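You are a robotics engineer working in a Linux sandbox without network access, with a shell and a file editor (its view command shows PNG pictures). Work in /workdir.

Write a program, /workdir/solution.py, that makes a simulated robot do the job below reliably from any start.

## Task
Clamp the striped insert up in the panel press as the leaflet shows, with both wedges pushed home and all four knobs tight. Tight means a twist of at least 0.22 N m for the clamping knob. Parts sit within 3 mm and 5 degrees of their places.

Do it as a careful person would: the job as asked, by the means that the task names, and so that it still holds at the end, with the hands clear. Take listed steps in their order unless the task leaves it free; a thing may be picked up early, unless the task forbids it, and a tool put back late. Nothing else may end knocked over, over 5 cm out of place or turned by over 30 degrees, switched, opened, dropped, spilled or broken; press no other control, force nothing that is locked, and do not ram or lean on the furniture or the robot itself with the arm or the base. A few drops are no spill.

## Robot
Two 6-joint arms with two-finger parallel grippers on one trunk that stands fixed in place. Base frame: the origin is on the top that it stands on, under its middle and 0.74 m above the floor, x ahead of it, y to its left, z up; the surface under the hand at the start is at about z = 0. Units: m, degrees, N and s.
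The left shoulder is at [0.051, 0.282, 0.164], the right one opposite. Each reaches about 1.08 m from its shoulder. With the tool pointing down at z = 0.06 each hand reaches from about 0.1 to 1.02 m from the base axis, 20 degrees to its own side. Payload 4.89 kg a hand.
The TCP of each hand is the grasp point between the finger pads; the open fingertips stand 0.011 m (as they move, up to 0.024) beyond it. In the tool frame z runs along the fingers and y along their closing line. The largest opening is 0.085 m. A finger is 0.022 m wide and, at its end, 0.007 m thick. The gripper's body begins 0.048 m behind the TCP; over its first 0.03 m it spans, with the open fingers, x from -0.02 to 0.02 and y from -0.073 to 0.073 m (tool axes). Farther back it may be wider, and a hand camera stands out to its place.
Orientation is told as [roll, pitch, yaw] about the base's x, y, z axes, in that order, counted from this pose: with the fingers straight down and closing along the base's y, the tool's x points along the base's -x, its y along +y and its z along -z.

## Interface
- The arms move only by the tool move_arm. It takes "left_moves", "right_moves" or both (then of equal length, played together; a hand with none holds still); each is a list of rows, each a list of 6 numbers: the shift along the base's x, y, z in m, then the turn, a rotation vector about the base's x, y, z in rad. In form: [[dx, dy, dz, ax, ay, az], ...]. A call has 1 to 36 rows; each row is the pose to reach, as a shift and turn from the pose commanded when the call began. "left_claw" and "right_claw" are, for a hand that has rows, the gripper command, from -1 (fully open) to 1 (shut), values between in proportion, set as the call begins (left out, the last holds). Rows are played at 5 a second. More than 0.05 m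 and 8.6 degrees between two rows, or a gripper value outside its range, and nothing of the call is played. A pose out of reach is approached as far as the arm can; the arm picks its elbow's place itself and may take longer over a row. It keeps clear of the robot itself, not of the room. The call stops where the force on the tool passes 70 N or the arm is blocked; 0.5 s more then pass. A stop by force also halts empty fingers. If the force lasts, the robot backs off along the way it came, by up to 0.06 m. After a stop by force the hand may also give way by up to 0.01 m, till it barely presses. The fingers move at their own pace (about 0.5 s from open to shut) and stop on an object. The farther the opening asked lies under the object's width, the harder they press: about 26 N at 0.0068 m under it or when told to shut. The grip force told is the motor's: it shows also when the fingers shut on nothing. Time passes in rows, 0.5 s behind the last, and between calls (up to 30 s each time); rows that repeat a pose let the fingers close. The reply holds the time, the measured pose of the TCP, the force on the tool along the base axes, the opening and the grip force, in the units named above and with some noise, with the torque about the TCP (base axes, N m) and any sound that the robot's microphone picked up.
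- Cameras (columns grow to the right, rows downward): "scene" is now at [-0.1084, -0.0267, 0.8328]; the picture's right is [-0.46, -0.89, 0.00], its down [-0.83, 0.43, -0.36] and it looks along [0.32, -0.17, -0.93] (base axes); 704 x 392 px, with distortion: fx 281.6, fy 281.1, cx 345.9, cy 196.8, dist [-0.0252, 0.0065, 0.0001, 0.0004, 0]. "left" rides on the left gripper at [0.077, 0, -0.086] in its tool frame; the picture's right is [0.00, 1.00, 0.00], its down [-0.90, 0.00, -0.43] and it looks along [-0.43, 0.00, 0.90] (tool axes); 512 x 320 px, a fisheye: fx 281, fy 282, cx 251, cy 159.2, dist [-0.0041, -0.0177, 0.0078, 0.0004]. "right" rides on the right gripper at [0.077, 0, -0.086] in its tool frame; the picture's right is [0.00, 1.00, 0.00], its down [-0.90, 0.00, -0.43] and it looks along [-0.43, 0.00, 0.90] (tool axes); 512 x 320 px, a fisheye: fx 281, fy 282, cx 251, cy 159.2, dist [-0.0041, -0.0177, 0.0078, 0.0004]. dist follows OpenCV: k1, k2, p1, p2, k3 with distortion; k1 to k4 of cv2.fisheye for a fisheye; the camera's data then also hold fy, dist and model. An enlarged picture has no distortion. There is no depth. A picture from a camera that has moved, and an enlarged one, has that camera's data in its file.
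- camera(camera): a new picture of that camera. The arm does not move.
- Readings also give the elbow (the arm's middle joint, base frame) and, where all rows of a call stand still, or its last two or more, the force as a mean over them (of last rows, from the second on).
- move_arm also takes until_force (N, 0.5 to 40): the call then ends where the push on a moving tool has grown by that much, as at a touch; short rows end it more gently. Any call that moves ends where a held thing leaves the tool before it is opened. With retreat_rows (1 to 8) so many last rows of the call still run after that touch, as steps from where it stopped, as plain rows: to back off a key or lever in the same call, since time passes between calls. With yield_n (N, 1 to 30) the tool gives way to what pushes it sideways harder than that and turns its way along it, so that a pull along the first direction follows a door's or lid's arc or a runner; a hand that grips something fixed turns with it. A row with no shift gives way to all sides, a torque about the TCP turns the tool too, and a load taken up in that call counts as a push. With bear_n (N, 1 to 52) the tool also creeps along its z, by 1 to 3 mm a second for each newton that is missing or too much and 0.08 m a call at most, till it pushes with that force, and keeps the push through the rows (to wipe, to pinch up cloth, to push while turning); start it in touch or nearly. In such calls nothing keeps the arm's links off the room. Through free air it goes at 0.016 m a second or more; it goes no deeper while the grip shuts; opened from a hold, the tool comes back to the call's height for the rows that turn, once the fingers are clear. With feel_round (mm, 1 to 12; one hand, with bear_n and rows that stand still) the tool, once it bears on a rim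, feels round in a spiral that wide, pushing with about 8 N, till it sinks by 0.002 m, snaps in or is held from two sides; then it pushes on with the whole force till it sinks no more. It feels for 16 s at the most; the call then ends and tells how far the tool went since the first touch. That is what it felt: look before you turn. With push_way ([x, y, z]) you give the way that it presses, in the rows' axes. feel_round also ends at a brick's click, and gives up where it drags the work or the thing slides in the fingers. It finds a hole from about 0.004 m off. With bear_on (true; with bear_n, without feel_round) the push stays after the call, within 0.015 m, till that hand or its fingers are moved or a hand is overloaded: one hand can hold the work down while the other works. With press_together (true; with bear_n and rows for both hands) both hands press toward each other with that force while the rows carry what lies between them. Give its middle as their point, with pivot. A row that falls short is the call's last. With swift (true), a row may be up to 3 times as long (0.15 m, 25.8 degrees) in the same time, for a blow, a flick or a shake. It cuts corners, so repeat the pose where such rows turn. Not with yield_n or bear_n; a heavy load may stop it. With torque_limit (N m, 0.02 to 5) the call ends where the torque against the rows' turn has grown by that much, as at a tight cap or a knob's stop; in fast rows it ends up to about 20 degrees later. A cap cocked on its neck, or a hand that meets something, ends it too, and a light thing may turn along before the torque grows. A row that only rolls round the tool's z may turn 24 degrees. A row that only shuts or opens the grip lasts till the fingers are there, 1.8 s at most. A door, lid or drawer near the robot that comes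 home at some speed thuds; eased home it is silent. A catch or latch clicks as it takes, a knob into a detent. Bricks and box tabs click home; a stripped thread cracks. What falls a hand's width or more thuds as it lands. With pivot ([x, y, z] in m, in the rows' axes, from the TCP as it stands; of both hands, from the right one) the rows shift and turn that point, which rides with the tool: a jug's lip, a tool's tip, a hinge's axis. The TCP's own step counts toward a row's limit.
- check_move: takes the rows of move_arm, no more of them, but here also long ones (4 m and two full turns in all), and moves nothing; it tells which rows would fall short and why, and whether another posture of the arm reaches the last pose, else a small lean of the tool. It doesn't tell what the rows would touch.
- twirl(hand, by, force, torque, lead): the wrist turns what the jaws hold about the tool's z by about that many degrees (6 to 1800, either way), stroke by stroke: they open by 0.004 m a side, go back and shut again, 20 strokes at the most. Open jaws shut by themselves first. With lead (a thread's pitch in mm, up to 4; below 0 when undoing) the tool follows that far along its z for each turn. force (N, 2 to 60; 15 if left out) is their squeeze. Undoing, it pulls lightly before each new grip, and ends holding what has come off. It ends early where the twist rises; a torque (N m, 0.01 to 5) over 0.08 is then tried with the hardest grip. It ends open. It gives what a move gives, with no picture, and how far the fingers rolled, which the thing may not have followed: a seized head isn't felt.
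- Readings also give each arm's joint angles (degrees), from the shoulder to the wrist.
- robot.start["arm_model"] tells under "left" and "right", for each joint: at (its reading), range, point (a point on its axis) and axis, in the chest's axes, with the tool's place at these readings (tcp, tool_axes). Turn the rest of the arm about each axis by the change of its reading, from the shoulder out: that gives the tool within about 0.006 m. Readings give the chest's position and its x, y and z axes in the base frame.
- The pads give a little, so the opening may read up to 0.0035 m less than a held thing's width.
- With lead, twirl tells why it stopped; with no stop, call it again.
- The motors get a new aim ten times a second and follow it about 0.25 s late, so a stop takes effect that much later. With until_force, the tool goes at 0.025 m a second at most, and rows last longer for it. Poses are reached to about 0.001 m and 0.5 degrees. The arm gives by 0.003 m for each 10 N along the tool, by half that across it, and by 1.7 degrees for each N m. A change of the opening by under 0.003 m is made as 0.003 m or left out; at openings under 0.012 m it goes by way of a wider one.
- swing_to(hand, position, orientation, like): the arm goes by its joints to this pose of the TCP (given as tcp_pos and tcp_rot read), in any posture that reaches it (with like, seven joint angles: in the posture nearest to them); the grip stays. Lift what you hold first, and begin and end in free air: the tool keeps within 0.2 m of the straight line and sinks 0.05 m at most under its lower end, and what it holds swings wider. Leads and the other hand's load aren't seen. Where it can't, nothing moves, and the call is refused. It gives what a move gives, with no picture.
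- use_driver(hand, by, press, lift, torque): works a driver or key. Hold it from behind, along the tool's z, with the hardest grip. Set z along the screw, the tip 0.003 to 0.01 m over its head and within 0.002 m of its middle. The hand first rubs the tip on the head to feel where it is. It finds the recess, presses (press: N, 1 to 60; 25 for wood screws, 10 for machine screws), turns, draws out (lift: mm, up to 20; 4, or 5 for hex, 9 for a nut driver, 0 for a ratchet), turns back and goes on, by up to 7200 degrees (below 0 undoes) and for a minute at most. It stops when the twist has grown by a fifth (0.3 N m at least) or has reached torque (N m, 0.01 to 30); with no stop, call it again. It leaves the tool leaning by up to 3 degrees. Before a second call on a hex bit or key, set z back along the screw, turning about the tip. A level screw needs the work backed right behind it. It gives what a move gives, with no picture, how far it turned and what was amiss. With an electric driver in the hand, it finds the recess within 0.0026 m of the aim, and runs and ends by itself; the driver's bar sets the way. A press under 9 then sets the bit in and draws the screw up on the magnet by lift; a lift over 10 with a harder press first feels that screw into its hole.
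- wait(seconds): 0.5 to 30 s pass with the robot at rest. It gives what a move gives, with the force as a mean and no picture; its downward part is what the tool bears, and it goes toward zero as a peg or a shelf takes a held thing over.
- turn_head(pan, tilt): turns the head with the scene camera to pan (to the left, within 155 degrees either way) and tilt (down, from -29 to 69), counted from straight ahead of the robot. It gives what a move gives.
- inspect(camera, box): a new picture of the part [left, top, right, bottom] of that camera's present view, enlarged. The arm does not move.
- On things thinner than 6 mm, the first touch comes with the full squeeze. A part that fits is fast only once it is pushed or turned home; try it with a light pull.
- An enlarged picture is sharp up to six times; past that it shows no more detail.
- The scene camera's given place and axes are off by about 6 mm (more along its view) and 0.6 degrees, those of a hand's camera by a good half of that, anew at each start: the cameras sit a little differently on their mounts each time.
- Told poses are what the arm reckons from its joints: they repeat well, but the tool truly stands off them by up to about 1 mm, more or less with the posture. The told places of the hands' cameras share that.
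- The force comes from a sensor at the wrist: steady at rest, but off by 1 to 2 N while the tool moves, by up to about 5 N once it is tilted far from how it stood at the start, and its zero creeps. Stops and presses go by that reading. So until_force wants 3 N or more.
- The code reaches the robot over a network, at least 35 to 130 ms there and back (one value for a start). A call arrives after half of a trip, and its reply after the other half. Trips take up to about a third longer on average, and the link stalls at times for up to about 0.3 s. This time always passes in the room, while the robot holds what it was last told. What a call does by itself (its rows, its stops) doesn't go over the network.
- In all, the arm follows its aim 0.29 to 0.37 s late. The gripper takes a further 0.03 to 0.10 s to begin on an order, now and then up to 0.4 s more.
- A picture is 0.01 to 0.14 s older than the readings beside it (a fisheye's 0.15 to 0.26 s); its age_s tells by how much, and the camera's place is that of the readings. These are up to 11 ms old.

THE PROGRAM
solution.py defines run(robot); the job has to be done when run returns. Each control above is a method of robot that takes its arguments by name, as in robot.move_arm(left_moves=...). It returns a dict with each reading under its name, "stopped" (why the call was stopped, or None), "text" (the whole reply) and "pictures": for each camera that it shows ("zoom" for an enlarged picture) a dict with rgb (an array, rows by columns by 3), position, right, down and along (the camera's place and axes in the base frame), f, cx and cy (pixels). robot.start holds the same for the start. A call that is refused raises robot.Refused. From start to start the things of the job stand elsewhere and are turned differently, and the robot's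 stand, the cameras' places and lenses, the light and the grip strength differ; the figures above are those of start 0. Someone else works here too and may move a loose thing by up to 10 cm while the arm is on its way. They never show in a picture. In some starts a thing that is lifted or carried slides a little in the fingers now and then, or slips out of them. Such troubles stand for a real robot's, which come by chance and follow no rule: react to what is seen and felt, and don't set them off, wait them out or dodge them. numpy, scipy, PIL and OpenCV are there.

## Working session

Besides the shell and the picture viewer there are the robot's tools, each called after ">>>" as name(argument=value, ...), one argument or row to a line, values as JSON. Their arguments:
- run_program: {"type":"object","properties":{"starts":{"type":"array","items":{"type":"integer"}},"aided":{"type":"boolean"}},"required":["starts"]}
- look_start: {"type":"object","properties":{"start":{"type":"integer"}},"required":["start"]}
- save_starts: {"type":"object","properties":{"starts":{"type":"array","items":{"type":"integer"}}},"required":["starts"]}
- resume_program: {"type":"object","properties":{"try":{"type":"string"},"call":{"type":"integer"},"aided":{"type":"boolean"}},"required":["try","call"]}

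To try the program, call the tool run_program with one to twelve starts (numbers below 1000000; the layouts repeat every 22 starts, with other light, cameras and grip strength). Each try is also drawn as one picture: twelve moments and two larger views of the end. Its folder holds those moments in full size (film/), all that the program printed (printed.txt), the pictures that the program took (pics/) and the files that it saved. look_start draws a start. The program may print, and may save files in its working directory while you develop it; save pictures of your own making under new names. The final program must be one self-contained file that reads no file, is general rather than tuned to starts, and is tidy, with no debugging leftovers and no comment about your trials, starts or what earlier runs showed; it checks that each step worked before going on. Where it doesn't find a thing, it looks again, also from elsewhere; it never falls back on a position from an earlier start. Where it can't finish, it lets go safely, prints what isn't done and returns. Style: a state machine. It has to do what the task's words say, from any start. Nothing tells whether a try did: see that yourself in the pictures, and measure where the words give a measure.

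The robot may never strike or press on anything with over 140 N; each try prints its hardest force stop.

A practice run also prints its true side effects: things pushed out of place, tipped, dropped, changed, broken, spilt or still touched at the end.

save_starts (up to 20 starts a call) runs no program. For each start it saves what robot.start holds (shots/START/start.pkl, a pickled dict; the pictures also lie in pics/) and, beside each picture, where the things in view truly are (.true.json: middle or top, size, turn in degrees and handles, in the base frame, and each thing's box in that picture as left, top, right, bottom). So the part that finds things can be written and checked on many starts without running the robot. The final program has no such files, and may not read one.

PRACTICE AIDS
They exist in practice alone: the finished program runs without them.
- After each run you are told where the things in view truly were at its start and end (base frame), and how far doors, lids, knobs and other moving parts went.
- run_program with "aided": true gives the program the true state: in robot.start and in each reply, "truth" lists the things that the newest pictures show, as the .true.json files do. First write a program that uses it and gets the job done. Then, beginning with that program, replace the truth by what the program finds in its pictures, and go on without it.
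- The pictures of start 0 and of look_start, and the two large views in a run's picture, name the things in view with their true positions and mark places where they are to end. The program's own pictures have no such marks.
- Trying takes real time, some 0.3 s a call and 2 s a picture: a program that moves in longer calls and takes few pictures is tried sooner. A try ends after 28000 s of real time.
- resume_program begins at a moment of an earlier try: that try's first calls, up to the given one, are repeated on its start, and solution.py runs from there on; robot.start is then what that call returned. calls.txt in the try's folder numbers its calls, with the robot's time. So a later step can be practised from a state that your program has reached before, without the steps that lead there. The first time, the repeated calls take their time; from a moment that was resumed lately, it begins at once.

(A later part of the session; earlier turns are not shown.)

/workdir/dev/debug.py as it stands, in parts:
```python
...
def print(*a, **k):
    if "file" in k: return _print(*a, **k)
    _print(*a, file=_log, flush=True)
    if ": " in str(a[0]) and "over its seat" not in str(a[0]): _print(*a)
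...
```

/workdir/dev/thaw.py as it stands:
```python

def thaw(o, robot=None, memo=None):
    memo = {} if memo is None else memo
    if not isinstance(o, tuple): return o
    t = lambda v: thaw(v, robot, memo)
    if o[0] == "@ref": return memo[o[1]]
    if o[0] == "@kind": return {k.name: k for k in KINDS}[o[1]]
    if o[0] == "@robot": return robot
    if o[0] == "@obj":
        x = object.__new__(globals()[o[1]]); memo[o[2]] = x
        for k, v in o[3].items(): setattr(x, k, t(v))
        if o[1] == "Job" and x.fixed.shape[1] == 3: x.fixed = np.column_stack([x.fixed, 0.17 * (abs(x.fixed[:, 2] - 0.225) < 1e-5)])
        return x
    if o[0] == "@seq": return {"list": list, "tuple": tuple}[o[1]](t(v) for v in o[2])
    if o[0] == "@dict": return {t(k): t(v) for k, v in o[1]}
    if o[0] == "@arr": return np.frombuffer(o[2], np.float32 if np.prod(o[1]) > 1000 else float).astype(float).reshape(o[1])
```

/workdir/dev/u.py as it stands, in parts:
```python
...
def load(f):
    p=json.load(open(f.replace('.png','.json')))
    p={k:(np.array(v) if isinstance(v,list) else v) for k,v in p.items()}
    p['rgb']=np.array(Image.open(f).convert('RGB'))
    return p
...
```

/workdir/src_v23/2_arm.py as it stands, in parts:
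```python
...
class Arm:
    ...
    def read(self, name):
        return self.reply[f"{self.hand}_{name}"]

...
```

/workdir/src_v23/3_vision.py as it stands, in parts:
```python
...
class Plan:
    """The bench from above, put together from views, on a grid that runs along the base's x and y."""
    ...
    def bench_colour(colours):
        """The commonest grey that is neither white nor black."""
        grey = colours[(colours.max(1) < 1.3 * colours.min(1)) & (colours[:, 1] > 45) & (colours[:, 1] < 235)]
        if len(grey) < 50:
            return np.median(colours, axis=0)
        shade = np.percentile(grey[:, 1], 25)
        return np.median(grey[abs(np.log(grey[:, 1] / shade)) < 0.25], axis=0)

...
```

>>> run_program(
  starts=[20,21,47,49,50,51,52,53,54,57,61,63],
  aided=false,
)

```text
start 20: the program ran to its end; ended at 1327 s after 702 calls; force stops 0; side effects: none; picture: runs/035_start20/film.png
truly, at the start (base frame, m): maple stave middle [0.194, -0.348, 0.007], turned -93.0 degrees; walnut strip middle [0.013, -0.233, 0.007], turned 92.0 degrees; padauk stave middle [0.268, -0.412, 0.007], turned -93.0 degrees; walnut strip middle [0.359, -0.38, 0.007], turned -88.0 degrees; maple stave middle [0.414, -0.372, 0.007], turned -92.0 degrees; pressure bar middle [0.463, -0.375, 0.006], turned -87.0 degrees; wedge middle [0.476, 0.155, 0.006], turned -71.0 degrees; caul middle [0.364, 0.033, 0.01], turned -100.0 degrees; wedge middle [0.558, 0.157, 0.006], turned 69.0 degrees; caul middle [0.309, 0.11, 0.01], turned -89.0 degrees; thick washer middle [0.212, 0.161, 0.013], turned -95.0 degrees; thick washer middle [0.264, 0.159, 0.013], turned -84.0 degrees; thick washer middle [0.33, 0.158, 0.013], turned -90.0 degrees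; thick washer middle [0.39, 0.158, 0.013], turned -90.0 degrees; clamping knob middle [0.099, 0.084, 0.012], turned -113.0 degrees; clamping knob middle [0.406, 0.242, 0.012], turned -39.0 degrees
truly, at the end (base frame, m): maple stave middle [0.269, -0.12, 0.031], turned -90.0 degrees; walnut strip middle [0.293, -0.119, 0.031], turned 90.0 degrees; padauk stave middle [0.317, -0.12, 0.031], turned -90.0 degrees; walnut strip middle [0.341, -0.12, 0.031], turned -90.0 degrees; maple stave middle [0.365, -0.12, 0.031], turned -90.0 degrees; pressure bar middle [0.242, -0.119, 0.03], turned -90.0 degrees; wedge middle [0.224, -0.053, 0.03], turned 94.0 degrees; caul middle [0.305, -0.06, 0.048], turned -90.0 degrees; wedge middle [0.224, -0.187, 0.03], turned -94.0 degrees; caul middle [0.304, -0.179, 0.048], turned -90.0 degrees; thick washer middle [0.408, -0.18, 0.059], turned -97.0 degrees; thick washer middle [0.2, -0.059, 0.059], turned -84.0 degrees; thick washer middle [0.201, -0.18, 0.059], turned -121.0 degrees; thick washer middle [0.408, -0.059, 0.059], turned -104.0 degrees; clamping knob middle [0.2, -0.18, 0.073], turned 18.0 degrees; clamping knob middle [0.408, -0.06, 0.073], turned -40.0 degrees
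pick: the padauk stave doesn't show in the hand as it should
carry: the arm was stopped on its way: stopped in row 5 (left hand): the held thing left the tool; the commanded pose is now the measured one
Done: the insert is clamped up in the press.

start 21: the program ran to its end; ended at 1390 s after 787 calls; force stops 0; side effects: none; picture: runs/035_start21/film.png
truly, at the start (base frame, m): maple stave middle [0.093, -0.276, 0.007], turned 18.0 degrees; walnut strip middle [0.205, -0.302, 0.007], turned -90.0 degrees; padauk stave middle [0.249, -0.286, 0.007], turned -91.0 degrees; walnut strip middle [0.316, -0.358, 0.007], turned -91.0 degrees; maple stave middle [0.371, -0.315, 0.007], turned -87.0 degrees; pressure bar middle [0.497, -0.385, 0.006], turned -145.0 degrees; wedge middle [0.52, 0.249, 0.006], turned -64.0 degrees; caul middle [0.252, 0.076, 0.01], turned -83.0 degrees; wedge middle [0.296, 0.4, 0.006], turned -118.0 degrees; caul middle [0.193, 0.146, 0.01], turned -85.0 degrees; thick washer middle [0.165, 0.207, 0.013], turned -96.0 degrees; thick washer middle [0.22, 0.208, 0.013], turned -90.0 degrees; thick washer middle [0.261, 0.211, 0.013], turned -92.0 degrees; thick washer middle [0.34, 0.208, 0.013], turned -90.0 degrees; clamping knob middle [0.049, 0.209, 0.012], turned 22.0 degrees; clamping knob middle [0.166, 0.357, 0.012], turned -121.0 degrees
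truly, at the end (base frame, m): maple stave middle [0.219, -0.07, 0.031], turned 90.0 degrees; walnut strip middle [0.243, -0.069, 0.031], turned -90.0 degrees; padauk stave middle [0.267, -0.069, 0.031], turned -90.0 degrees; walnut strip middle [0.291, -0.069, 0.031], turned -90.0 degrees; maple stave middle [0.315, -0.07, 0.031], turned -90.0 degrees; pressure bar middle [0.192, -0.07, 0.03], turned -90.0 degrees; wedge middle [0.174, -0.137, 0.03], turned -94.0 degrees; caul middle [0.254, -0.13, 0.048], turned -90.0 degrees; wedge middle [0.174, -0.004, 0.03], turned 94.0 degrees; caul middle [0.255, -0.01, 0.048], turned -90.0 degrees; thick washer middle [0.15, -0.13, 0.059], turned -96.0 degrees; thick washer middle [0.358, -0.13, 0.059], turned -91.0 degrees; thick washer middle [0.15, -0.009, 0.059], turned -77.0 degrees; thick washer middle [0.358, -0.01, 0.059], turned 0.0 degrees; clamping knob middle [0.15, -0.01, 0.073], turned 78.0 degrees; clamping knob middle [0.358, -0.13, 0.073], turned 27.0 degrees
Done: the insert is clamped up in the press.

start 47: the program ran to its end; ended at 1245 s after 654 calls; force stops 0; side effects: none; picture: runs/035_start47/film.png
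truly, at the start (base frame, m): maple stave middle [0.223, -0.385, 0.007], turned -94.0 degrees; walnut strip middle [0.046, -0.13, 0.007], turned -39.0 degrees; padauk stave middle [0.307, -0.39, 0.007], turned -87.0 degrees; walnut strip middle [0.361, -0.342, 0.007], turned -88.0 degrees; maple stave middle [0.412, -0.399, 0.007], turned -95.0 degrees; pressure bar middle [0.465, -0.245, 0.006], turned -88.0 degrees; wedge middle [0.436, 0.271, 0.006], turned 88.0 degrees; caul middle [0.3, 0.033, 0.01], turned -79.0 degrees; wedge middle [0.541, 0.147, 0.006], turned 38.0 degrees; caul middle [0.336, 0.106, 0.01], turned -89.0 degrees; thick washer middle [0.212, 0.156, 0.013], turned -79.0 degrees; thick washer middle [0.252, 0.156, 0.013], turned -89.0 degrees; thick washer middle [0.33, 0.158, 0.013], turned -90.0 degrees; thick washer middle [0.394, 0.16, 0.013], turned -80.0 degrees; clamping knob middle [0.076, 0.09, 0.012], turned 56.0 degrees; clamping knob middle [0.2, 0.222, 0.012], turned -31.0 degrees
truly, at the end (base frame, m): maple stave middle [0.269, -0.121, 0.031], turned -90.0 degrees; walnut strip middle [0.293, -0.119, 0.031], turned -90.0 degrees; padauk stave middle [0.317, -0.119, 0.031], turned -90.0 degrees; walnut strip middle [0.341, -0.119, 0.031], turned -90.0 degrees; maple stave middle [0.365, -0.12, 0.031], turned -90.0 degrees; pressure bar middle [0.242, -0.119, 0.03], turned -90.0 degrees; wedge middle [0.225, -0.054, 0.03], turned 94.0 degrees; caul middle [0.305, -0.18, 0.048], turned -90.0 degrees; wedge middle [0.224, -0.187, 0.03], turned -94.0 degrees; caul middle [0.305, -0.06, 0.048], turned -90.0 degrees; thick washer middle [0.2, -0.059, 0.059], turned 11.0 degrees; thick washer middle [0.408, -0.059, 0.059],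 turned -91.0 degrees; thick washer middle [0.408, -0.18, 0.059], turned -91.0 degrees; thick washer middle [0.2, -0.179, 0.059], turned -108.0 degrees; clamping knob middle [0.408, -0.06, 0.073], turned 19.0 degrees; clamping knob middle [0.2, -0.18, 0.073], turned 72.0 degrees
Done: the insert is clamped up in the press.

start 49: the program ran to its end; ended at 1253 s after 671 calls; force stops 0; side effects: none; picture: runs/035_start49/film.png
truly, at the start (base frame, m): maple stave middle [0.204, -0.365, 0.007], turned -80.0 degrees; walnut strip middle [0.07, -0.211, 0.007], turned 73.0 degrees; padauk stave middle [0.294, -0.277, 0.007], turned -93.0 degrees; walnut strip middle [0.363, -0.302, 0.007], turned -90.0 degrees; maple stave middle [0.412, -0.331, 0.007], turned -96.0 degrees; pressure bar middle [0.473, -0.308, 0.006], turned -90.0 degrees; wedge middle [0.427, 0.055, 0.006], turned 1.0 degrees; caul middle [0.303, 0.09, 0.01], turned -90.0 degrees; wedge middle [0.508, 0.228, 0.006], turned 91.0 degrees; caul middle [0.363, 0.152, 0.01], turned -89.0 degrees; thick washer middle [0.221, 0.209, 0.013], turned -88.0 degrees; thick washer middle [0.27, 0.208, 0.013], turned -90.0 degrees; thick washer middle [0.35, 0.208, 0.013], turned -92.0 degrees; thick washer middle [0.39, 0.208, 0.013], turned -90.0 degrees; clamping knob middle [0.237, 0.349, 0.012], turned -78.0 degrees; clamping knob middle [0.092, 0.169, 0.012], turned -63.0 degrees
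truly, at the end (base frame, m): maple stave middle [0.269, -0.07, 0.031], turned -90.0 degrees; walnut strip middle [0.293, -0.07, 0.031], turned 90.0 degrees; padauk stave middle [0.317, -0.069, 0.031], turned -90.0 degrees; walnut strip middle [0.341, -0.069, 0.031], turned -90.0 degrees; maple stave middle [0.365, -0.069, 0.031], turned -90.0 degrees; pressure bar middle [0.242, -0.07, 0.03], turned -90.0 degrees; wedge middle [0.224, -0.004, 0.03], turned 94.0 degrees; caul middle [0.304, -0.13, 0.048], turned -90.0 degrees; wedge middle [0.224, -0.136, 0.03], turned -94.0 degrees; caul middle [0.304, -0.01, 0.048], turned -90.0 degrees; thick washer middle [0.2, -0.13, 0.059], turned -132.0 degrees; thick washer middle [0.2, -0.01, 0.059], turned -91.0 degrees; thick washer middle [0.408, -0.13, 0.059], turned -88.0 degrees; thick washer middle [0.408, -0.01, 0.059], turned -120.0 degrees; clamping knob middle [0.408, -0.01, 0.073], turned -141.0 degrees; clamping knob middle [0.2, -0.13, 0.073], turned -13.0 degrees
pick: the fingers didn't shut on the knob
Done: the insert is clamped up in the press.

start 50: the program ran to its end; ended at 1402 s after 747 calls; force stops 0; side effects: none; picture: runs/035_start50/film.png
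truly, at the start (base frame, m): maple stave middle [0.05, -0.236, 0.007], turned 176.0 degrees; walnut strip middle [0.242, -0.365, 0.007], turned -90.0 degrees; padauk stave middle [0.304, -0.391, 0.007], turned -96.0 degrees; walnut strip middle [0.366, -0.321, 0.007], turned -89.0 degrees; maple stave middle [0.41, -0.332, 0.007], turned 92.0 degrees; pressure bar middle [0.465, -0.376, 0.006], turned -84.0 degrees; wedge middle [0.429, 0.089, 0.006], turned 167.0 degrees; caul middle [0.34, 0.034, 0.01], turned -86.0 degrees; wedge middle [0.164, 0.266, 0.006], turned -148.0 degrees; caul middle [0.298, 0.34, 0.01], turned 177.0 degrees; thick washer middle [0.21, 0.158, 0.013], turned -90.0 degrees; thick washer middle [0.27, 0.158, 0.013], turned -90.0 degrees; thick washer middle [0.33, 0.158, 0.013], turned -90.0 degrees; thick washer middle [0.39, 0.158, 0.013], turned -90.0 degrees; clamping knob middle [0.097, 0.059, 0.012], turned 101.0 degrees; clamping knob middle [0.157, 0.016, 0.012], turned 76.0 degrees
truly, at the end (base frame, m): maple stave middle [0.365, -0.12, 0.031], turned 90.0 degrees; walnut strip middle [0.341, -0.119, 0.031], turned -90.0 degrees; padauk stave middle [0.317, -0.119, 0.031], turned -90.0 degrees; walnut strip middle [0.293, -0.119, 0.031], turned -90.0 degrees; maple stave middle [0.269, -0.12, 0.031], turned 90.0 degrees; pressure bar middle [0.242, -0.12, 0.03], turned -90.0 degrees; wedge middle [0.225, -0.054, 0.03], turned 94.0 degrees; caul middle [0.304, -0.06, 0.048], turned -90.0 degrees; wedge middle [0.225, -0.186, 0.03], turned -94.0 degrees; caul middle [0.305, -0.179, 0.048], turned 90.0 degrees; thick washer middle [0.2, -0.18, 0.059], turned -91.0 degrees; thick washer middle [0.408, -0.18, 0.059], turned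 -88.0 degrees; thick washer middle [0.2, -0.059, 0.059], turned -88.0 degrees; thick washer middle [0.408, -0.059, 0.059], turned -88.0 degrees; clamping knob middle [0.2, -0.18, 0.073], turned -167.0 degrees; clamping knob middle [0.2, -0.06, 0.073], turned 144.0 degrees
pick: the hand was stopped: stopped in row 4 (left hand): the held thing left the tool; the commanded pose is now the measured one
carry: the arm was stopped on its way: stopped in row 9 (right hand): the held thing left the tool; the commanded pose is now the measured one
carry: the arm was stopped on its way: stopped in row 5 (left hand): the held thing left the tool; the commanded pose is now the measured one
Done: the insert is clamped up in the press.

start 51: the program ran to its end; ended at 1480 s after 706 calls; force stops 0; side effects: none; picture: runs/035_start51/film.png
truly, at the start (base frame, m): maple stave middle [0.243, -0.363, 0.007], turned 87.0 degrees; walnut strip middle [0.097, -0.231, 0.007], turned -69.0 degrees; padauk stave middle [0.309, -0.352, 0.007], turned -90.0 degrees; walnut strip middle [0.37, -0.351, 0.007], turned -94.0 degrees; maple stave middle [0.185, -0.38, 0.007], turned 88.0 degrees; pressure bar middle [0.486, -0.41, 0.006], turned 2.0 degrees; wedge middle [0.322, 0.333, 0.006], turned 135.0 degrees; caul middle [0.252, 0.009, 0.01], turned -91.0 degrees; wedge middle [0.465, 0.311, 0.006], turned 18.0 degrees; caul middle [0.215, 0.081, 0.01], turned -89.0 degrees; thick washer middle [0.21, 0.158, 0.013], turned -90.0 degrees; thick washer middle [0.271, 0.159, 0.013], turned -84.0 degrees; thick washer middle [0.335, 0.159, 0.013], turned -85.0 degrees; thick washer middle [0.39, 0.158, 0.013], turned -90.0 degrees; clamping knob middle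 [0.18, 0.213, 0.012], turned -110.0 degrees; clamping knob middle [0.528, 0.162, 0.012], turned 144.0 degrees
truly, at the end (base frame, m): maple stave middle [0.365, -0.12, 0.031], turned 90.0 degrees; walnut strip middle [0.341, -0.12, 0.031], turned -90.0 degrees; padauk stave middle [0.317, -0.12, 0.031], turned -90.0 degrees; walnut strip middle [0.293, -0.119, 0.031], turned -90.0 degrees; maple stave middle [0.269, -0.12, 0.031], turned 90.0 degrees; pressure bar middle [0.242, -0.12, 0.03], turned 90.0 degrees; wedge middle [0.225, -0.054, 0.03], turned 94.0 degrees; caul middle [0.304, -0.179, 0.048], turned -90.0 degrees; wedge middle [0.225, -0.186, 0.03], turned -94.0 degrees; caul middle [0.304, -0.059, 0.048], turned -90.0 degrees; thick washer middle [0.2, -0.18, 0.059], turned -89.0 degrees; thick washer middle [0.408, -0.18, 0.059], turned -82.0 degrees; thick washer middle [0.2, -0.059, 0.059], turned -82.0 degrees; thick washer middle [0.409, -0.059, 0.059], turned -78.0 degrees; clamping knob middle [0.408, -0.06, 0.073], turned 154.0 degrees; clamping knob middle [0.2, -0.18, 0.073], turned -103.0 degrees
approach: no hand can get at a wedge
Done: the insert is clamped up in the press.

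start 52: the program ran to its end; ended at 1348 s after 680 calls; force stops 0; side effects: none; picture: runs/035_start52/film.png
truly, at the start (base frame, m): maple stave middle [0.097, -0.193, 0.007], turned -67.0 degrees; walnut strip middle [0.185, -0.312, 0.007], turned -93.0 degrees; padauk stave middle [0.307, -0.35, 0.007], turned -102.0 degrees; walnut strip middle [0.233, -0.361, 0.007], turned -93.0 degrees; maple stave middle [0.413, -0.308, 0.007], turned -91.0 degrees; pressure bar middle [0.465, -0.323, 0.006], turned -91.0 degrees; wedge middle [0.333, 0.341, 0.006], turned -72.0 degrees; caul middle [0.462, -0.026, 0.01], turned -175.0 degrees; wedge middle [0.593, 0.29, 0.006], turned -99.0 degrees; caul middle [0.204, 0.255, 0.01], turned 90.0 degrees; thick washer middle [0.226, 0.206, 0.013], turned -89.0 degrees; thick washer middle [0.27, 0.208, 0.013], turned -90.0 degrees; thick washer middle [0.339, 0.21, 0.013], turned -93.0 degrees; thick washer middle [0.39, 0.211, 0.013], turned -89.0 degrees; clamping knob middle [0.194, 0.311, 0.012], turned 41.0 degrees; clamping knob middle [0.437, 0.297, 0.012], turned 105.0 degrees
truly, at the end (base frame, m): maple stave middle [0.269, -0.07, 0.031], turned -90.0 degrees; walnut strip middle [0.341, -0.069, 0.031], turned -90.0 degrees; padauk stave middle [0.317, -0.07, 0.031], turned -90.0 degrees; walnut strip middle [0.293, -0.07, 0.031], turned -90.0 degrees; maple stave middle [0.365, -0.069, 0.031], turned -90.0 degrees; pressure bar middle [0.242, -0.07, 0.03], turned -90.0 degrees; wedge middle [0.225, -0.136, 0.03], turned -94.0 degrees; caul middle [0.304, -0.009, 0.048], turned 90.0 degrees; wedge middle [0.224, -0.004, 0.03], turned 94.0 degrees; caul middle [0.304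, -0.13, 0.048], turned 90.0 degrees; thick washer middle [0.408, -0.13, 0.059], turned -88.0 degrees; thick washer middle [0.2, -0.129, 0.059], turned -89.0 degrees; thick washer middle [0.2, -0.009, 0.059], turned -93.0 degrees; thick washer middle [0.408, -0.01, 0.059], turned -88.0 degrees; clamping knob middle [0.408, -0.01, 0.073], turned -30.0 degrees; clamping knob middle [0.2, -0.13, 0.073], turned 80.0 degrees
approach: the knob isn't where it was seen
Done: the insert is clamped up in the press.

start 53: the program ran to its end; ended at 1245 s after 682 calls; force stops 0; side effects: none; picture: runs/035_start53/film.png
truly, at the start (base frame, m): maple stave middle [0.264, -0.354, 0.007], turned -90.0 degrees; walnut strip middle [0.211, -0.347, 0.007], turned -98.0 degrees; padauk stave middle [0.136, -0.225, 0.007], turned 100.0 degrees; walnut strip middle [0.371, -0.401, 0.007], turned -85.0 degrees; maple stave middle [0.417, -0.352, 0.007], turned -90.0 degrees; pressure bar middle [0.46, -0.294, 0.006], turned -92.0 degrees; wedge middle [0.499, 0.094, 0.006], turned 95.0 degrees; caul middle [0.199, 0.02, 0.01], turned -87.0 degrees; wedge middle [0.488, 0.212, 0.006], turned -36.0 degrees; caul middle [0.293, 0.087, 0.01], turned -83.0 degrees; thick washer middle [0.222, 0.159, 0.013], turned -89.0 degrees; thick washer middle [0.276, 0.159, 0.013], turned -95.0 degrees; thick washer middle [0.33, 0.158, 0.013], turned -90.0 degrees; thick washer middle [0.399, 0.161, 0.013], turned -93.0 degrees; clamping knob middle [0.223, 0.275, 0.012], turned 155.0 degrees; clamping knob middle [0.101, -0.078, 0.012], turned -78.0 degrees
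truly, at the end (base frame, m): maple stave middle [0.365, -0.119, 0.031], turned -90.0 degrees; walnut strip middle [0.341, -0.12, 0.031], turned -90.0 degrees; padauk stave middle [0.317, -0.12, 0.031], turned 90.0 degrees; walnut strip middle [0.293, -0.119, 0.031], turned -90.0 degrees; maple stave middle [0.269, -0.12, 0.031], turned -90.0 degrees; pressure bar middle [0.242, -0.119, 0.03], turned -90.0 degrees; wedge middle [0.224, -0.054, 0.03], turned 94.0 degrees; caul middle [0.304, -0.179, 0.048], turned -90.0 degrees; wedge middle [0.225, -0.186, 0.03], turned -94.0 degrees; caul middle [0.303, -0.06, 0.048], turned -90.0 degrees; thick washer middle [0.2, -0.06, 0.059], turned -87.0 degrees; thick washer middle [0.408, -0.06, 0.059], turned -102.0 degrees; thick washer middle [0.409, -0.18, 0.059], turned -92.0 degrees; thick washer middle [0.2, -0.18, 0.059], turned -125.0 degrees; clamping knob middle [0.408, -0.06, 0.073], turned 32.0 degrees; clamping knob middle [0.408, -0.18, 0.073], turned 13.0 degrees
Done: the insert is clamped up in the press.

start 54: the program ran to its end; ended at 1368 s after 704 calls; force stops 0; side effects: none; picture: runs/035_start54/film.png
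truly, at the start (base frame, m): maple stave middle [0.149, -0.29, 0.007], turned 90.0 degrees; walnut strip middle [0.233, -0.399, 0.007], turned 76.0 degrees; padauk stave middle [0.303, -0.361, 0.007], turned -83.0 degrees; walnut strip middle [0.382, -0.387, 0.007], turned -78.0 degrees; maple stave middle [0.452, -0.214, 0.007], turned -86.0 degrees; pressure bar middle [0.568, -0.393, 0.006], turned -17.0 degrees; wedge middle [0.41, 0.033, 0.006], turned 89.0 degrees; caul middle [0.219, 0.037, 0.01], turned -85.0 degrees; wedge middle [0.318, 0.239, 0.006], turned 171.0 degrees; caul middle [0.316, 0.103, 0.01], turned -92.0 degrees; thick washer middle [0.202, 0.159, 0.013], turned -97.0 degrees; thick washer middle [0.27, 0.158, 0.013], turned -90.0 degrees; thick washer middle [0.328, 0.155, 0.013], turned -89.0 degrees; thick washer middle [0.386, 0.158, 0.013], turned -85.0 degrees; clamping knob middle [0.057, 0.201, 0.012], turned -71.0 degrees; clamping knob middle [0.284, 0.293, 0.012], turned 162.0 degrees
truly, at the end (base frame, m): maple stave middle [0.269, -0.12, 0.031], turned 90.0 degrees; walnut strip middle [0.293, -0.12, 0.031], turned 90.0 degrees; padauk stave middle [0.317, -0.12, 0.031], turned -90.0 degrees; walnut strip middle [0.341, -0.12, 0.031], turned -90.0 degrees; maple stave middle [0.365, -0.12, 0.031], turned -90.0 degrees; pressure bar middle [0.242, -0.12, 0.03], turned 90.0 degrees; wedge middle [0.224, -0.053, 0.03], turned 94.0 degrees; caul middle [0.304, -0.181, 0.048], turned -90.0 degrees; wedge middle [0.225, -0.186, 0.03], turned -94.0 degrees; caul middle [0.304, -0.06, 0.048], turned -90.0 degrees; thick washer middle [0.2, -0.059, 0.059], turned -91.0 degrees; thick washer middle [0.2, -0.18, 0.059], turned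 -120.0 degrees; thick washer middle [0.408, -0.06, 0.059], turned -102.0 degrees; clamping knob middle [0.2, -0.18, 0.073], turned -125.0 degrees; clamping knob middle [0.408, -0.18, 0.073], turned -162.0 degrees; clamping knob middle [0.2, -0.06, 0.073], turned -169.0 degrees
seat: the maple stave doesn't show in the hand as it should
Done: the insert is clamped up in the press.

start 57: the program ran to its end; ended at 2030 s after 992 calls; force stops 0; side effects: none; picture: runs/035_start57/film.png
truly, at the start (base frame, m): maple stave middle [0.201, -0.389, 0.007], turned -87.0 degrees; walnut strip middle [0.133, -0.258, 0.007], turned 105.0 degrees; padauk stave middle [0.285, -0.383, 0.007], turned -102.0 degrees; walnut strip middle [0.348, -0.344, 0.007], turned -88.0 degrees; maple stave middle [0.415, -0.407, 0.007], turned -92.0 degrees; pressure bar middle [0.525, -0.447, 0.006], turned 85.0 degrees; wedge middle [0.503, 0.281, 0.006], turned -143.0 degrees; caul middle [0.322, 0.041, 0.01], turned -98.0 degrees; wedge middle [0.362, 0.248, 0.006], turned 94.0 degrees; caul middle [0.31, 0.102, 0.01], turned -91.0 degrees; thick washer middle [0.219, 0.157, 0.013], turned -94.0 degrees; thick washer middle [0.27, 0.158, 0.013], turned -90.0 degrees; thick washer middle [0.32, 0.161, 0.013], turned -90.0 degrees; thick washer middle [0.39, 0.158, 0.013], turned -90.0 degrees; clamping knob middle [0.114, 0.024, 0.012], turned -36.0 degrees; clamping knob middle [0.392, 0.351, 0.012], turned -40.0 degrees
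truly, at the end (base frame, m): maple stave middle [0.269, -0.12, 0.031], turned -90.0 degrees; walnut strip middle [0.293, -0.12, 0.031], turned 90.0 degrees; padauk stave middle [0.317, -0.12, 0.031], turned -90.0 degrees; walnut strip middle [0.341, -0.12, 0.031], turned -90.0 degrees; maple stave middle [0.365, -0.119, 0.031], turned -90.0 degrees; pressure bar middle [0.242, -0.12, 0.03], turned 90.0 degrees; wedge middle [0.503, 0.281, 0.006], turned -143.0 degrees; caul middle [0.322, 0.041, 0.01], turned -98.0 degrees; wedge middle [0.362, 0.248, 0.006], turned 94.0 degrees; caul middle [0.31, 0.102, 0.01], turned -91.0 degrees; thick washer middle [0.219, 0.157, 0.013], turned -94.0 degrees; thick washer middle [0.27, 0.158, 0.013], turned -90.0 degrees; thick washer middle [0.32, 0.161, 0.013], turned -90.0 degrees; thick washer middle [0.39, 0.158, 0.013], turned -90.0 degrees; clamping knob middle [0.039, 0.275, 0.012], turned 45.0 degrees; clamping knob middle [0.114, 0.024, 0.012], turned -36.0 degrees
approach: the maple stave isn't where it was seen
approach: the walnut strip isn't where it was seen
approach: no hand can get at a pressure bar
approach: the wedge isn't where it was seen
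approach: the wedge isn't where it was seen
approach: no hand can get at a wedge
approach: the wedge isn't where it was seen
approach: no hand can get at a wedge
approach: no hand can get at a wedge
approach: no hand can get at a wedge
approach: the wedge isn't where it was seen
approach: the wedge isn't where it was seen
approach: no hand can get at a wedge
Not done: not in place: 2 x caul, 2 x wedge, 4 x washer, 4 x knob; knobs not tight: 4

start 61: the program ran to its end; ended at 1505 s after 742 calls; force stops 0; side effects: none; picture: runs/035_start61/film.png
truly, at the start (base frame, m): maple stave middle [0.049, -0.237, 0.007], turned -159.0 degrees; walnut strip middle [0.203, -0.34, 0.007], turned -100.0 degrees; padauk stave middle [0.456, -0.141, 0.007], turned -90.0 degrees; walnut strip middle [0.32, -0.314, 0.007], turned -118.0 degrees; maple stave middle [0.413, -0.362, 0.007], turned -91.0 degrees; pressure bar middle [0.441, -0.507, 0.006], turned 170.0 degrees; wedge middle [0.592, 0.156, 0.006], turned -154.0 degrees; caul middle [0.275, 0.018, 0.01], turned 94.0 degrees; wedge middle [0.305, 0.32, 0.006], turned 110.0 degrees; caul middle [0.312, 0.095, 0.01], turned -82.0 degrees; thick washer middle [0.212, 0.161, 0.013], turned -94.0 degrees; thick washer middle [0.276, 0.156, 0.013], turned -88.0 degrees; thick washer middle [0.33, 0.158, 0.013], turned -90.0 degrees; thick washer middle [0.383, 0.157, 0.013], turned -84.0 degrees; clamping knob middle [0.015, 0.215, 0.012], turned 174.0 degrees; clamping knob middle [0.065, 0.071, 0.012], turned 168.0 degrees
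truly, at the end (base frame, m): maple stave middle [0.269, -0.12, 0.031], turned -90.0 degrees; walnut strip middle [0.293, -0.12, 0.031], turned -90.0 degrees; padauk stave middle [0.317, -0.119, 0.031], turned -90.0 degrees; walnut strip middle [0.341, -0.119, 0.031], turned -90.0 degrees; maple stave middle [0.365, -0.119, 0.031], turned -90.0 degrees; pressure bar middle [0.242, -0.12, 0.03], turned -90.0 degrees; wedge middle [0.224, -0.054, 0.03], turned 94.0 degrees; caul middle [0.305, -0.18, 0.048], turned 90.0 degrees; wedge middle [0.224, -0.186, 0.03], turned -94.0 degrees; caul middle [0.304, -0.06, 0.048], turned -91.0 degrees; thick washer middle [0.2, -0.06, 0.059], turned 12.0 degrees; thick washer middle [0.408, -0.179, 0.059], turned -89.0 degrees; thick washer middle [0.408, -0.061, 0.059], turned -92.0 degrees; thick washer middle [0.2, -0.179, 0.059], turned -114.0 degrees; clamping knob middle [0.2, -0.06, 0.073], turned -121.0 degrees; clamping knob middle [0.2, -0.18, 0.073], turned 49.0 degrees
pick: the fingers didn't shut on the maple stave
approach: the wedge isn't where it was seen
Done: the insert is clamped up in the press.

start 63: the program ran to its end; ended at 1385 s after 690 calls; force stops 0; side effects: none; picture: runs/035_start63/film.png
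truly, at the start (base frame, m): maple stave middle [0.06, -0.273, 0.007], turned -139.0 degrees; walnut strip middle [0.223, -0.392, 0.007], turned -77.0 degrees; padauk stave middle [0.31, -0.337, 0.007], turned -94.0 degrees; walnut strip middle [0.357, -0.332, 0.007], turned -89.0 degrees; maple stave middle [0.409, -0.386, 0.007], turned -93.0 degrees; pressure bar middle [0.542, -0.429, 0.006], turned 34.0 degrees; wedge middle [0.08, 0.059, 0.006], turned -83.0 degrees; caul middle [0.255, 0.014, 0.01], turned -89.0 degrees; wedge middle [0.469, 0.221, 0.006], turned -147.0 degrees; caul middle [0.306, 0.069, 0.01], turned -95.0 degrees; thick washer middle [0.21, 0.158, 0.013], turned -90.0 degrees; thick washer middle [0.27, 0.158, 0.013], turned -90.0 degrees; thick washer middle [0.33, 0.158, 0.013], turned -90.0 degrees; thick washer middle [0.375, 0.161, 0.013], turned -89.0 degrees; clamping knob middle [0.136, 0.276, 0.012], turned 175.0 degrees; clamping knob middle [0.569, 0.257, 0.012], turned 45.0 degrees
truly, at the end (base frame, m): maple stave middle [0.269, -0.121, 0.031], turned -90.0 degrees; walnut strip middle [0.293, -0.12, 0.031], turned -90.0 degrees; padauk stave middle [0.317, -0.119, 0.031], turned -90.0 degrees; walnut strip middle [0.341, -0.12, 0.031], turned -90.0 degrees; maple stave middle [0.365, -0.119, 0.031], turned -90.0 degrees; pressure bar middle [0.242, -0.12, 0.03], turned 90.0 degrees; wedge middle [0.225, -0.186, 0.03], turned -94.0 degrees; caul middle [0.305, -0.18, 0.048], turned -90.0 degrees; wedge middle [0.224, -0.053, 0.03], turned 94.0 degrees; caul middle [0.304, -0.06, 0.048], turned -90.0 degrees; thick washer middle [0.2, -0.059, 0.059], turned 12.0 degrees; thick washer middle [0.408, -0.06, 0.059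], turned -91.0 degrees; thick washer middle [0.408, -0.18, 0.059], turned -91.0 degrees; thick washer middle [0.201, -0.18, 0.059], turned -132.0 degrees; clamping knob middle [0.408, -0.06, 0.073], turned 27.0 degrees; clamping knob middle [0.408, -0.18, 0.073], turned -48.0 degrees
seat: the maple stave doesn't show in the hand as it should
Done: the insert is clamped up in the press.
```

```bash
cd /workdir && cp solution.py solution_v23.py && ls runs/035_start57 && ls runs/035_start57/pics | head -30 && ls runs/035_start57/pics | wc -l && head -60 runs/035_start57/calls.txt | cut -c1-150
```

```text
calls.txt
film
film.png
pics
printed.txt
solution.py
000_left.json
000_left.png
000_right.json
000_right.png
000_scene.json
000_scene.png
008_zoom.json
008_zoom.png
009_zoom.json
009_zoom.png
010_zoom.json
010_zoom.png
011_zoom.json
011_zoom.png
017_zoom.json
017_zoom.png
021_zoom.json
021_zoom.png
024_zoom.json
024_zoom.png
028_zoom.json
028_zoom.png
033_zoom.json
033_zoom.png
042_zoom.json
042_zoom.png
046_zoom.json
046_zoom.png
049_zoom.json
049_zoom.png
566
1 8.1 s move_arm
2 10.8 s move_arm
3 18.9 s move_arm
4 20.9 s move_arm
5 22.0 s turn_head
6 22.1 s inspect
7 22.3 s inspect
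8 22.4 s inspect
9 22.5 s inspect
10 31.1 s move_arm
11 32.3 s move_arm
12 32.4 s check_move
13 35.4 s move_arm
14 35.5 s inspect
15 35.6 s check_move
16 38.7 s move_arm
17 38.8 s inspect
18 38.9 s check_move
19 42.7 s move_arm
20 42.8 s inspect
21 43.0 s check_move
22 46.3 s move_arm
23 46.4 s inspect
24 46.7 s check_move
25 52.0 s move_arm
26 55.6 s move_arm
27 55.7 s inspect
28 64.6 s move_arm
29 69.2 s move_arm
30 76.9 s move_arm
31 78.1 s move_arm
32 78.2 s check_move
33 81.3 s move_arm
34 81.4 s inspect
35 81.5 s check_move
36 83.7 s move_arm
37 83.8 s inspect
38 84.0 s check_move
39 87.5 s move_arm
40 87.6 s inspect
41 87.8 s check_move
42 91.1 s move_arm
43 91.2 s inspect
44 91.4 s check_move
45 96.6 s move_arm
46 100.3 s move_arm
47 100.5 s inspect
48 122.8 s check_move
49 126.2 s move_arm
50 126.3 s inspect
51 135.2 s move_arm
52 137.2 s move_arm
53 144.7 s move_arm
54 145.9 s move_arm
55 146.0 s check_move
56 150.2 s move_arm
57 150.3 s inspect
58 151.6 s wait
59 152.7 s move_arm
60 152.9 s check_move
```

View /workdir/runs/035_start57/film.png

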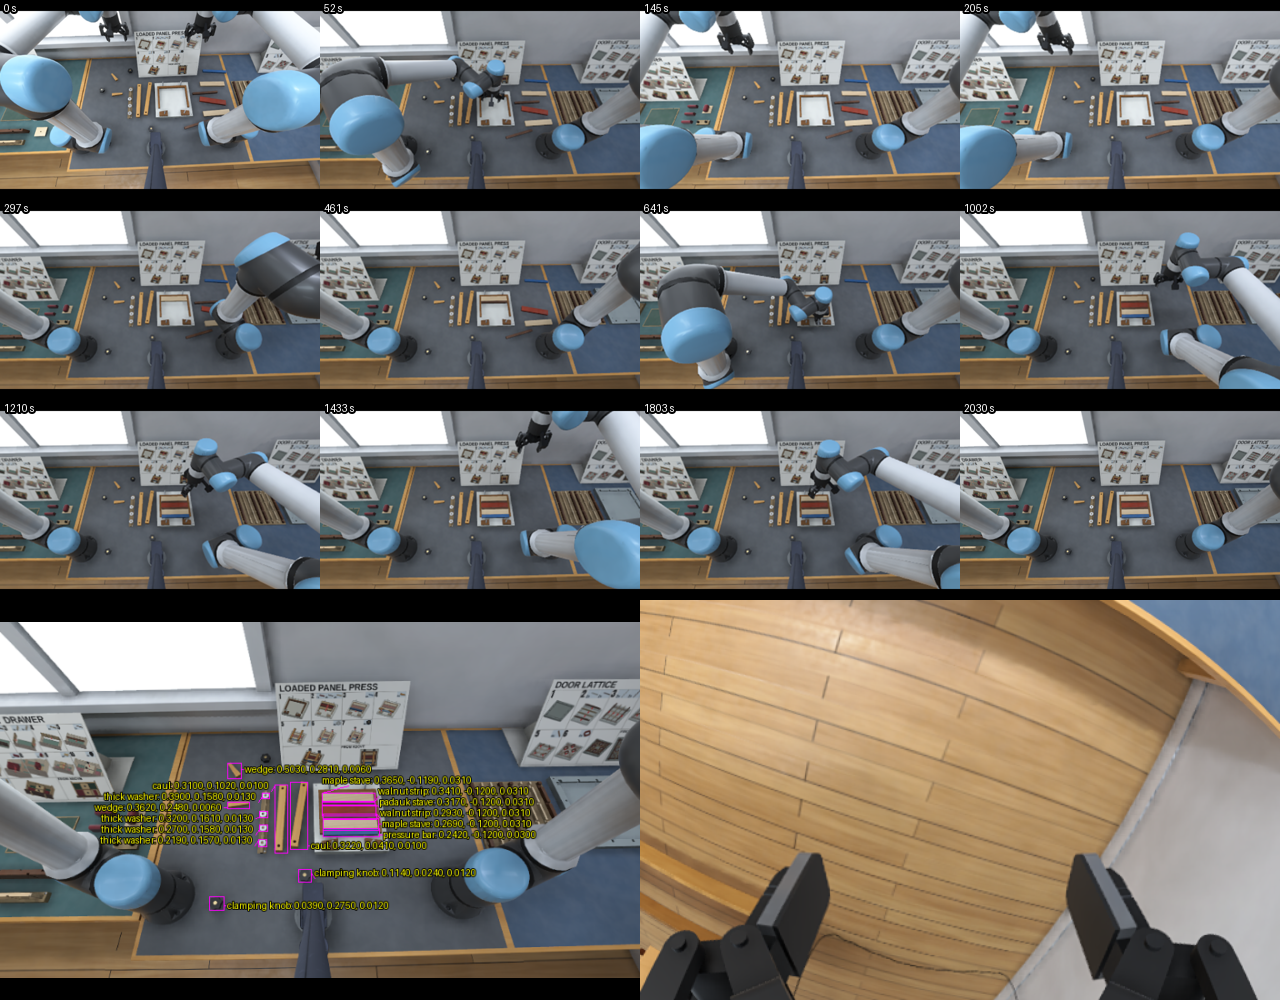

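```bash
cd /workdir && cat dev/lib.py | head -60; cat mont.py 2>/dev/null | head -20; python3 mont.py /tmp/a.png 2 1.0 runs/035_start57/pics/00{8,9}_zoom.png runs/035_start57/pics/01{0,1}_zoom.png; cat runs/035_start57/pics/008_zoom.json; ls dev
```

```text
import glob,sys,time
sys.path.insert(0,'/workdir/dev');sys.path.insert(0,'/workdir')
from u import load,truth,rect,tri,onz
from PIL import Image
exec(''.join(open(f).read() for f in sorted(glob.glob('/workdir/src/*.py'))))
np.set_printoptions(precision=4,suppress=True,linewidth=170)
def draw(view,edges,state,im=None,col=(0,255,0)):
    if im is None: im=view.rgb.astype(np.uint8).copy()
    for a in view.project(posed(state,edges.points[~edges.lower])):
        if abs(a).max()<2000: cv2.circle(im,(int(round(a[0])),int(round(a[1]))),0,col,-1)
    return im
import pickle
KN={k.name:k for k in KINDS}
def getlook(f):
    L=pickle.load(open(f,'rb')); v=View.__new__(View); v.__dict__.update(L['view'])
    v.rgb=v.rgb.astype(np.float32); v.logs=np.log(cv2.GaussianBlur(v.rgb,(0,0),0.7)+20); v.cover=[Prism(*c) for c in v.cover]
    L['view']=v
    if L['load']: L['load']=Part(KN[L['load'][0]],*L['load'][1:])
    for k in ('seated','loose'): L[k]=[Part(KN[p[0]],*p[1:]) for p in L[k]]
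    return L
def draw2(view,edges,state,im=None,col=(0,255,0)):
    if im is None: im=view.rgb.astype(np.uint8).copy()
    P=posed(state,edges.points); n=posed(state,edges.points+edges.normals)-P
    k=view.shows(P)&(~edges.lower|(((view.eye-P)*n).sum(1)>.003))
    for a in view.project(P[k]): cv2.circle(im,(int(round(a[0])),int(round(a[1]))),1,col,-1)
    return im
exec(open('/workdir/dev/thaw.py').read())
def getstate(f): return thaw(pickle.load(open(f,'rb')))
import sys
from PIL import Image
def mont(files,out,cols=2,scale=1):
    ims=[Image.open(f).convert('RGB') for f in files]
    if scale!=1: ims=[i.resize((int(i.width*scale),int(i.height*scale)),Image.LANCZOS) for i in ims]
    w=max(i.width for i in ims);h=max(i.height for i in ims)
    rows=(len(ims)+cols-1)//cols
    W=Image.new('RGB',(w*cols,h*rows))
    for k,i in enumerate(ims): W.paste(i,((k%cols)*w,(k//cols)*h))
    W.save(out)
if __name__=='__main__':
    mont(sys.argv[4:],sys.argv[1],int(sys.argv[2]),float(sys.argv[3]))
{"position": [-0.093, -0.0001, 0.84], "right": [-0.0017, -1.0, 0.0], "down": [-0.8835, 0.0015, -0.4685], "along": [0.4685, -0.0008, -0.8835], "f": 857.5, "cx": 664.7, "cy": 299.1, "age_s": 0.1}base0.py
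debug.py
ed.py
ev.py
exp1.py
exp2.py
exp3.py
exp4.py
exp5.py
exp6.py
exp_knob.py
inject.py
lib.py
lint.py
meas.py
meas2.py
noinject.py
show.py
slips.py
stop.py
t_cal.py
t_cal2.py
t_cal3.py
t_held.py
t_leaf.py
t_locate.py
t_room.py
t_round.py
t_scan.py
t_scores.py
t_scores2.py
t_survey.py
t_w.py
t_ways.py
thaw.py
torques.py
u.py
v_held.py
```

View /tmp/a.png

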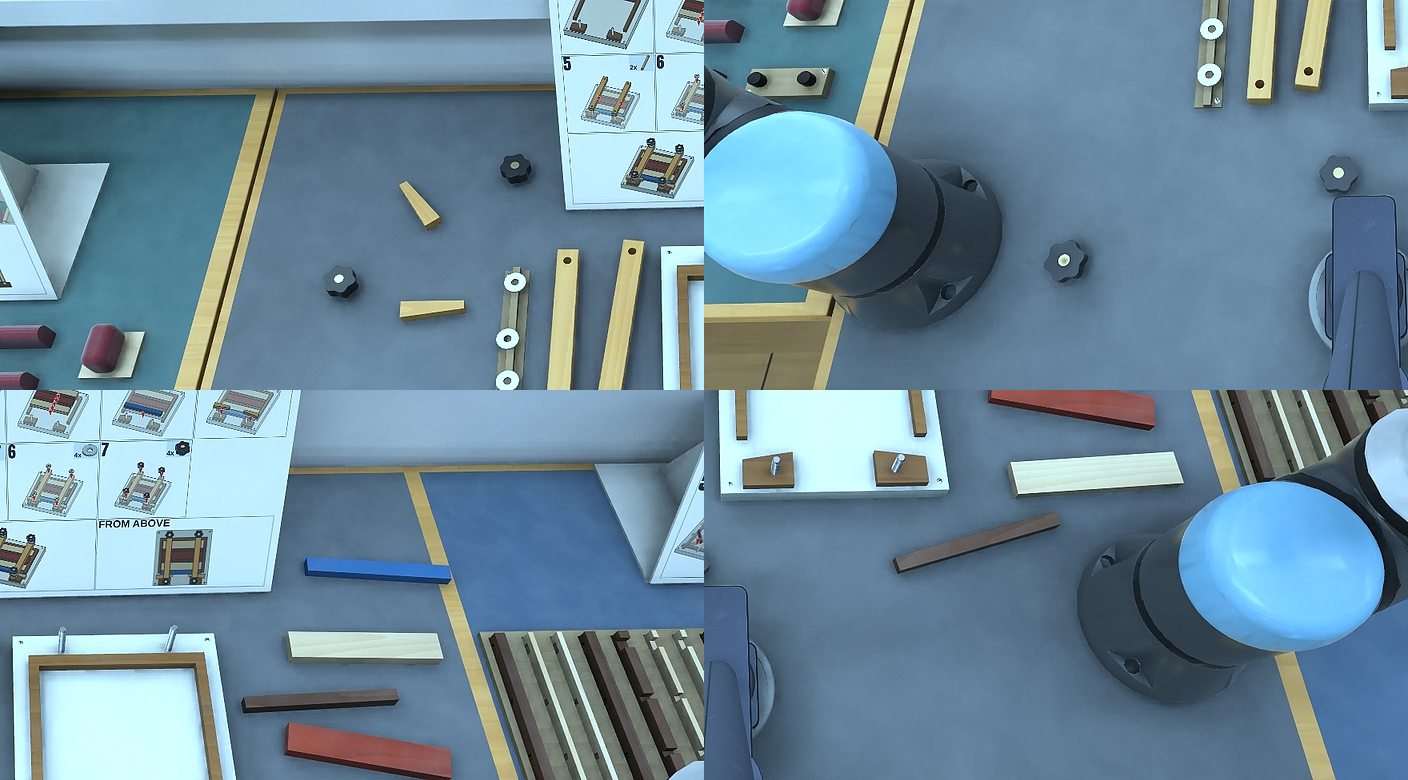

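```bash
cd /workdir && cat dev/u.py | head -30; cat dev/t_survey.py | head -50; cat > /tmp/t1.py <<'E'
exec(open('/workdir/dev/lib.py').read())
for c in (8,9,10,11):
    p=load(f'/workdir/runs/035_start57/pics/{c:03d}_zoom.png')
    rgb=cv2.GaussianBlur(np.float32(p['rgb']),(0,0),.7).reshape(-1,3)+4
    print(c,'estimate',Plan.bench_colour(rgb),'median',np.median(rgb,0))
E
python3 /tmp/t1.py; grep -n "bench\b\|\.tint\b\|\.white\|likeness" src/3_vision.py
```

```text
import numpy as np, json, cv2
from PIL import Image
def load(f):
    p=json.load(open(f.replace('.png','.json')))
    p={k:(np.array(v) if isinstance(v,list) else v) for k,v in p.items()}
    p['rgb']=np.array(Image.open(f).convert('RGB'))
    return p
def ray(p,u,v):
    d=p['along']+p['right']*(u-p['cx'])/p['f']+p['down']*(v-p['cy'])/p['f']
    return d/np.linalg.norm(d)
def onz(p,u,v,z):
    d=ray(p,u,v); return p['position']+d*(z-p['position'][2])/d[2]
def tri(obs):
    A=np.zeros((3,3));b=np.zeros(3)
    for p,u,v in obs:
        d=ray(p,u,v);M=np.eye(3)-np.outer(d,d);A+=M;b+=M@p['position']
    return np.linalg.solve(A,b)
def rect(p,c,yaw,z,hx,hy,res):
    xs,ys=np.meshgrid(np.arange(-hx,hx,res),np.arange(hy,-hy,-res))
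    a=np.radians(yaw);X=np.stack([c[0]+xs*np.cos(a)-ys*np.sin(a),c[1]+xs*np.sin(a)+ys*np.cos(a),xs*0+z],-1)-p['position']
    u=p['cx']+p['f']*(X@p['right'])/(X@p['along']);v=p['cy']+p['f']*(X@p['down'])/(X@p['along'])
    return cv2.remap(p['rgb'],u.astype('f4'),v.astype('f4'),cv2.INTER_CUBIC)
def truth(s):
    import glob
    d={}
    for f in sorted(glob.glob(f'/workdir/shots/{s%22}/pics/*.true.json'),reverse=True):
        for t in json.load(open(f))['things']: d[(t['name'],tuple(t['centre']))]=t
    return list(d.values())
from lib import *
for d in sys.argv[1:]:
    s=int(d.split('start')[1]);t0=time.time()
    V=[View(load(f)) for f in sorted(glob.glob(d+'/pics/*zoom.png'))[:4]]
    f=find_press(V);t1=time.time()
    V=[v.within(np.zeros(3),f.state[2]) for v in V]
    lf=find_leaflet(V,f.frame); back=find_back_edge(V,f.frame)
    cover=[p.placed(f.frame) for p in PRESS_BODY]+POST[:2]+[LEAFLET_SHADE.placed(lf)]
    P=find_parts(V,KINDS,(-.12,-.62),(.72,.62),cover)
    o=f"{s} b{back:.3f} t{time.time()-t1:.0f}"
    T=truth(s)
    for k in KINDS:
        o+=' '+k.name[:4]+':'
        for p in P:
            if p.kind is k:
                t=min((t for t in T if k.name in t['name']),key=lambda t:p.distance(t['centre']))
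                dd=p.distance(t['centre'])
                o+=f"{p.score*100:.0f}"+(" " if dd<.025 else f"@{p.frame[0]:.2f},{p.frame[1]:.2f} ")
    print(o)
8 estimate [89.9429 99.1372 95.6969] median [100.1218 130.606  150.5339]
9 estimate [88.0796 94.9228 90.2539] median [106.3983 138.0688 161.1454]
10 estimate [93.4915 96.059  91.487 ] median [120.1178 132.0929 160.6161]
11 estimate [95.1349 94.6084 92.7397] median [ 95.1469 122.8545 148.1871]
168:    """The bench from above, put together from views, on a grid that runs along the base's x and y."""
176:        self.rgb, self.bench = np.ones((*shape, 3), np.float32), np.ones((*shape, 3), np.float32)
186:            self.rgb[take], self.bench[take], best[take] = rgb[take], self.bench_colour(rgb[seen]), depth[take]
205:        return self.tints(self.rgb) - self.tints(self.bench)
209:        tint = self.tint
228:    def likeness(self, tint):
235:            expected = self.tints(np.minimum(self.bench * gain.astype(np.float32), 259))
294:        grey = abs(self.tint[..., :2]).max(-1) < 0.15
324:    """Rough places at which the bench, seen from above, looks like a part of this kind."""
328:        score, yaws = plan.rectangles(plan.likeness(kind.tint), kind.length, width, np.arange(0, 180, step))
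335:        grey = (abs(plan.tint[..., :2]).max(-1) < 0.13) & plan.known
336:        dull = np.clip((0.6 - plan.tint[..., 2]) / 0.4, 0, 1)
352:    """The likely parts of these kinds that lie level between two corners of the bench."""
466:    x, y, yaw = plan.match(plan.white, layers, range(-180, 180, 3))[1]
504:    score, frame = plan.match(plan.white, layers, range(-30, 31, 2))
513:    """How far behind the press the bench's wooden edge runs; a wall may rise from there."""
515:    wooden_share = (plan.tint[..., :2].sum(-1) > 0.3).mean(1)
```

>>> save_starts(
  starts=[200,201,202,203,204,205,206,207,208,209,210,211,212,213,214,215,216,217,218,219],
)

```text
shots/200: start.pkl, pics/000_scene.true.json, pics/000_right.true.json, pics/000_left.true.json
shots/201: start.pkl, pics/000_scene.true.json, pics/000_right.true.json, pics/000_left.true.json
shots/202: start.pkl, pics/000_scene.true.json, pics/000_right.true.json, pics/000_left.true.json
shots/203: start.pkl, pics/000_scene.true.json, pics/000_right.true.json, pics/000_left.true.json
shots/204: start.pkl, pics/000_scene.true.json, pics/000_right.true.json, pics/000_left.true.json
shots/205: start.pkl, pics/000_scene.true.json, pics/000_right.true.json, pics/000_left.true.json
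shots/206: start.pkl, pics/000_scene.true.json, pics/000_right.true.json, pics/000_left.true.json
shots/207: start.pkl, pics/000_scene.true.json, pics/000_right.true.json, pics/000_left.true.json
shots/208: start.pkl, pics/000_scene.true.json, pics/000_right.true.json, pics/000_left.true.json
shots/209: start.pkl, pics/000_scene.true.json, pics/000_right.true.json, pics/000_left.true.json
shots/210: start.pkl, pics/000_scene.true.json, pics/000_right.true.json, pics/000_left.true.json
shots/211: start.pkl, pics/000_scene.true.json, pics/000_right.true.json, pics/000_left.true.json
shots/212: start.pkl, pics/000_scene.true.json, pics/000_right.true.json, pics/000_left.true.json
shots/213: start.pkl, pics/000_scene.true.json, pics/000_right.true.json, pics/000_left.true.json
shots/214: start.pkl, pics/000_scene.true.json, pics/000_right.true.json, pics/000_left.true.json
shots/215: start.pkl, pics/000_scene.true.json, pics/000_right.true.json, pics/000_left.true.json
shots/216: start.pkl, pics/000_scene.true.json, pics/000_right.true.json, pics/000_left.true.json
shots/217: start.pkl, pics/000_scene.true.json, pics/000_right.true.json, pics/000_left.true.json
shots/218: start.pkl, pics/000_scene.true.json, pics/000_right.true.json, pics/000_left.true.json
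shots/219: start.pkl, pics/000_scene.true.json, pics/000_right.true.json, pics/000_left.true.json
```

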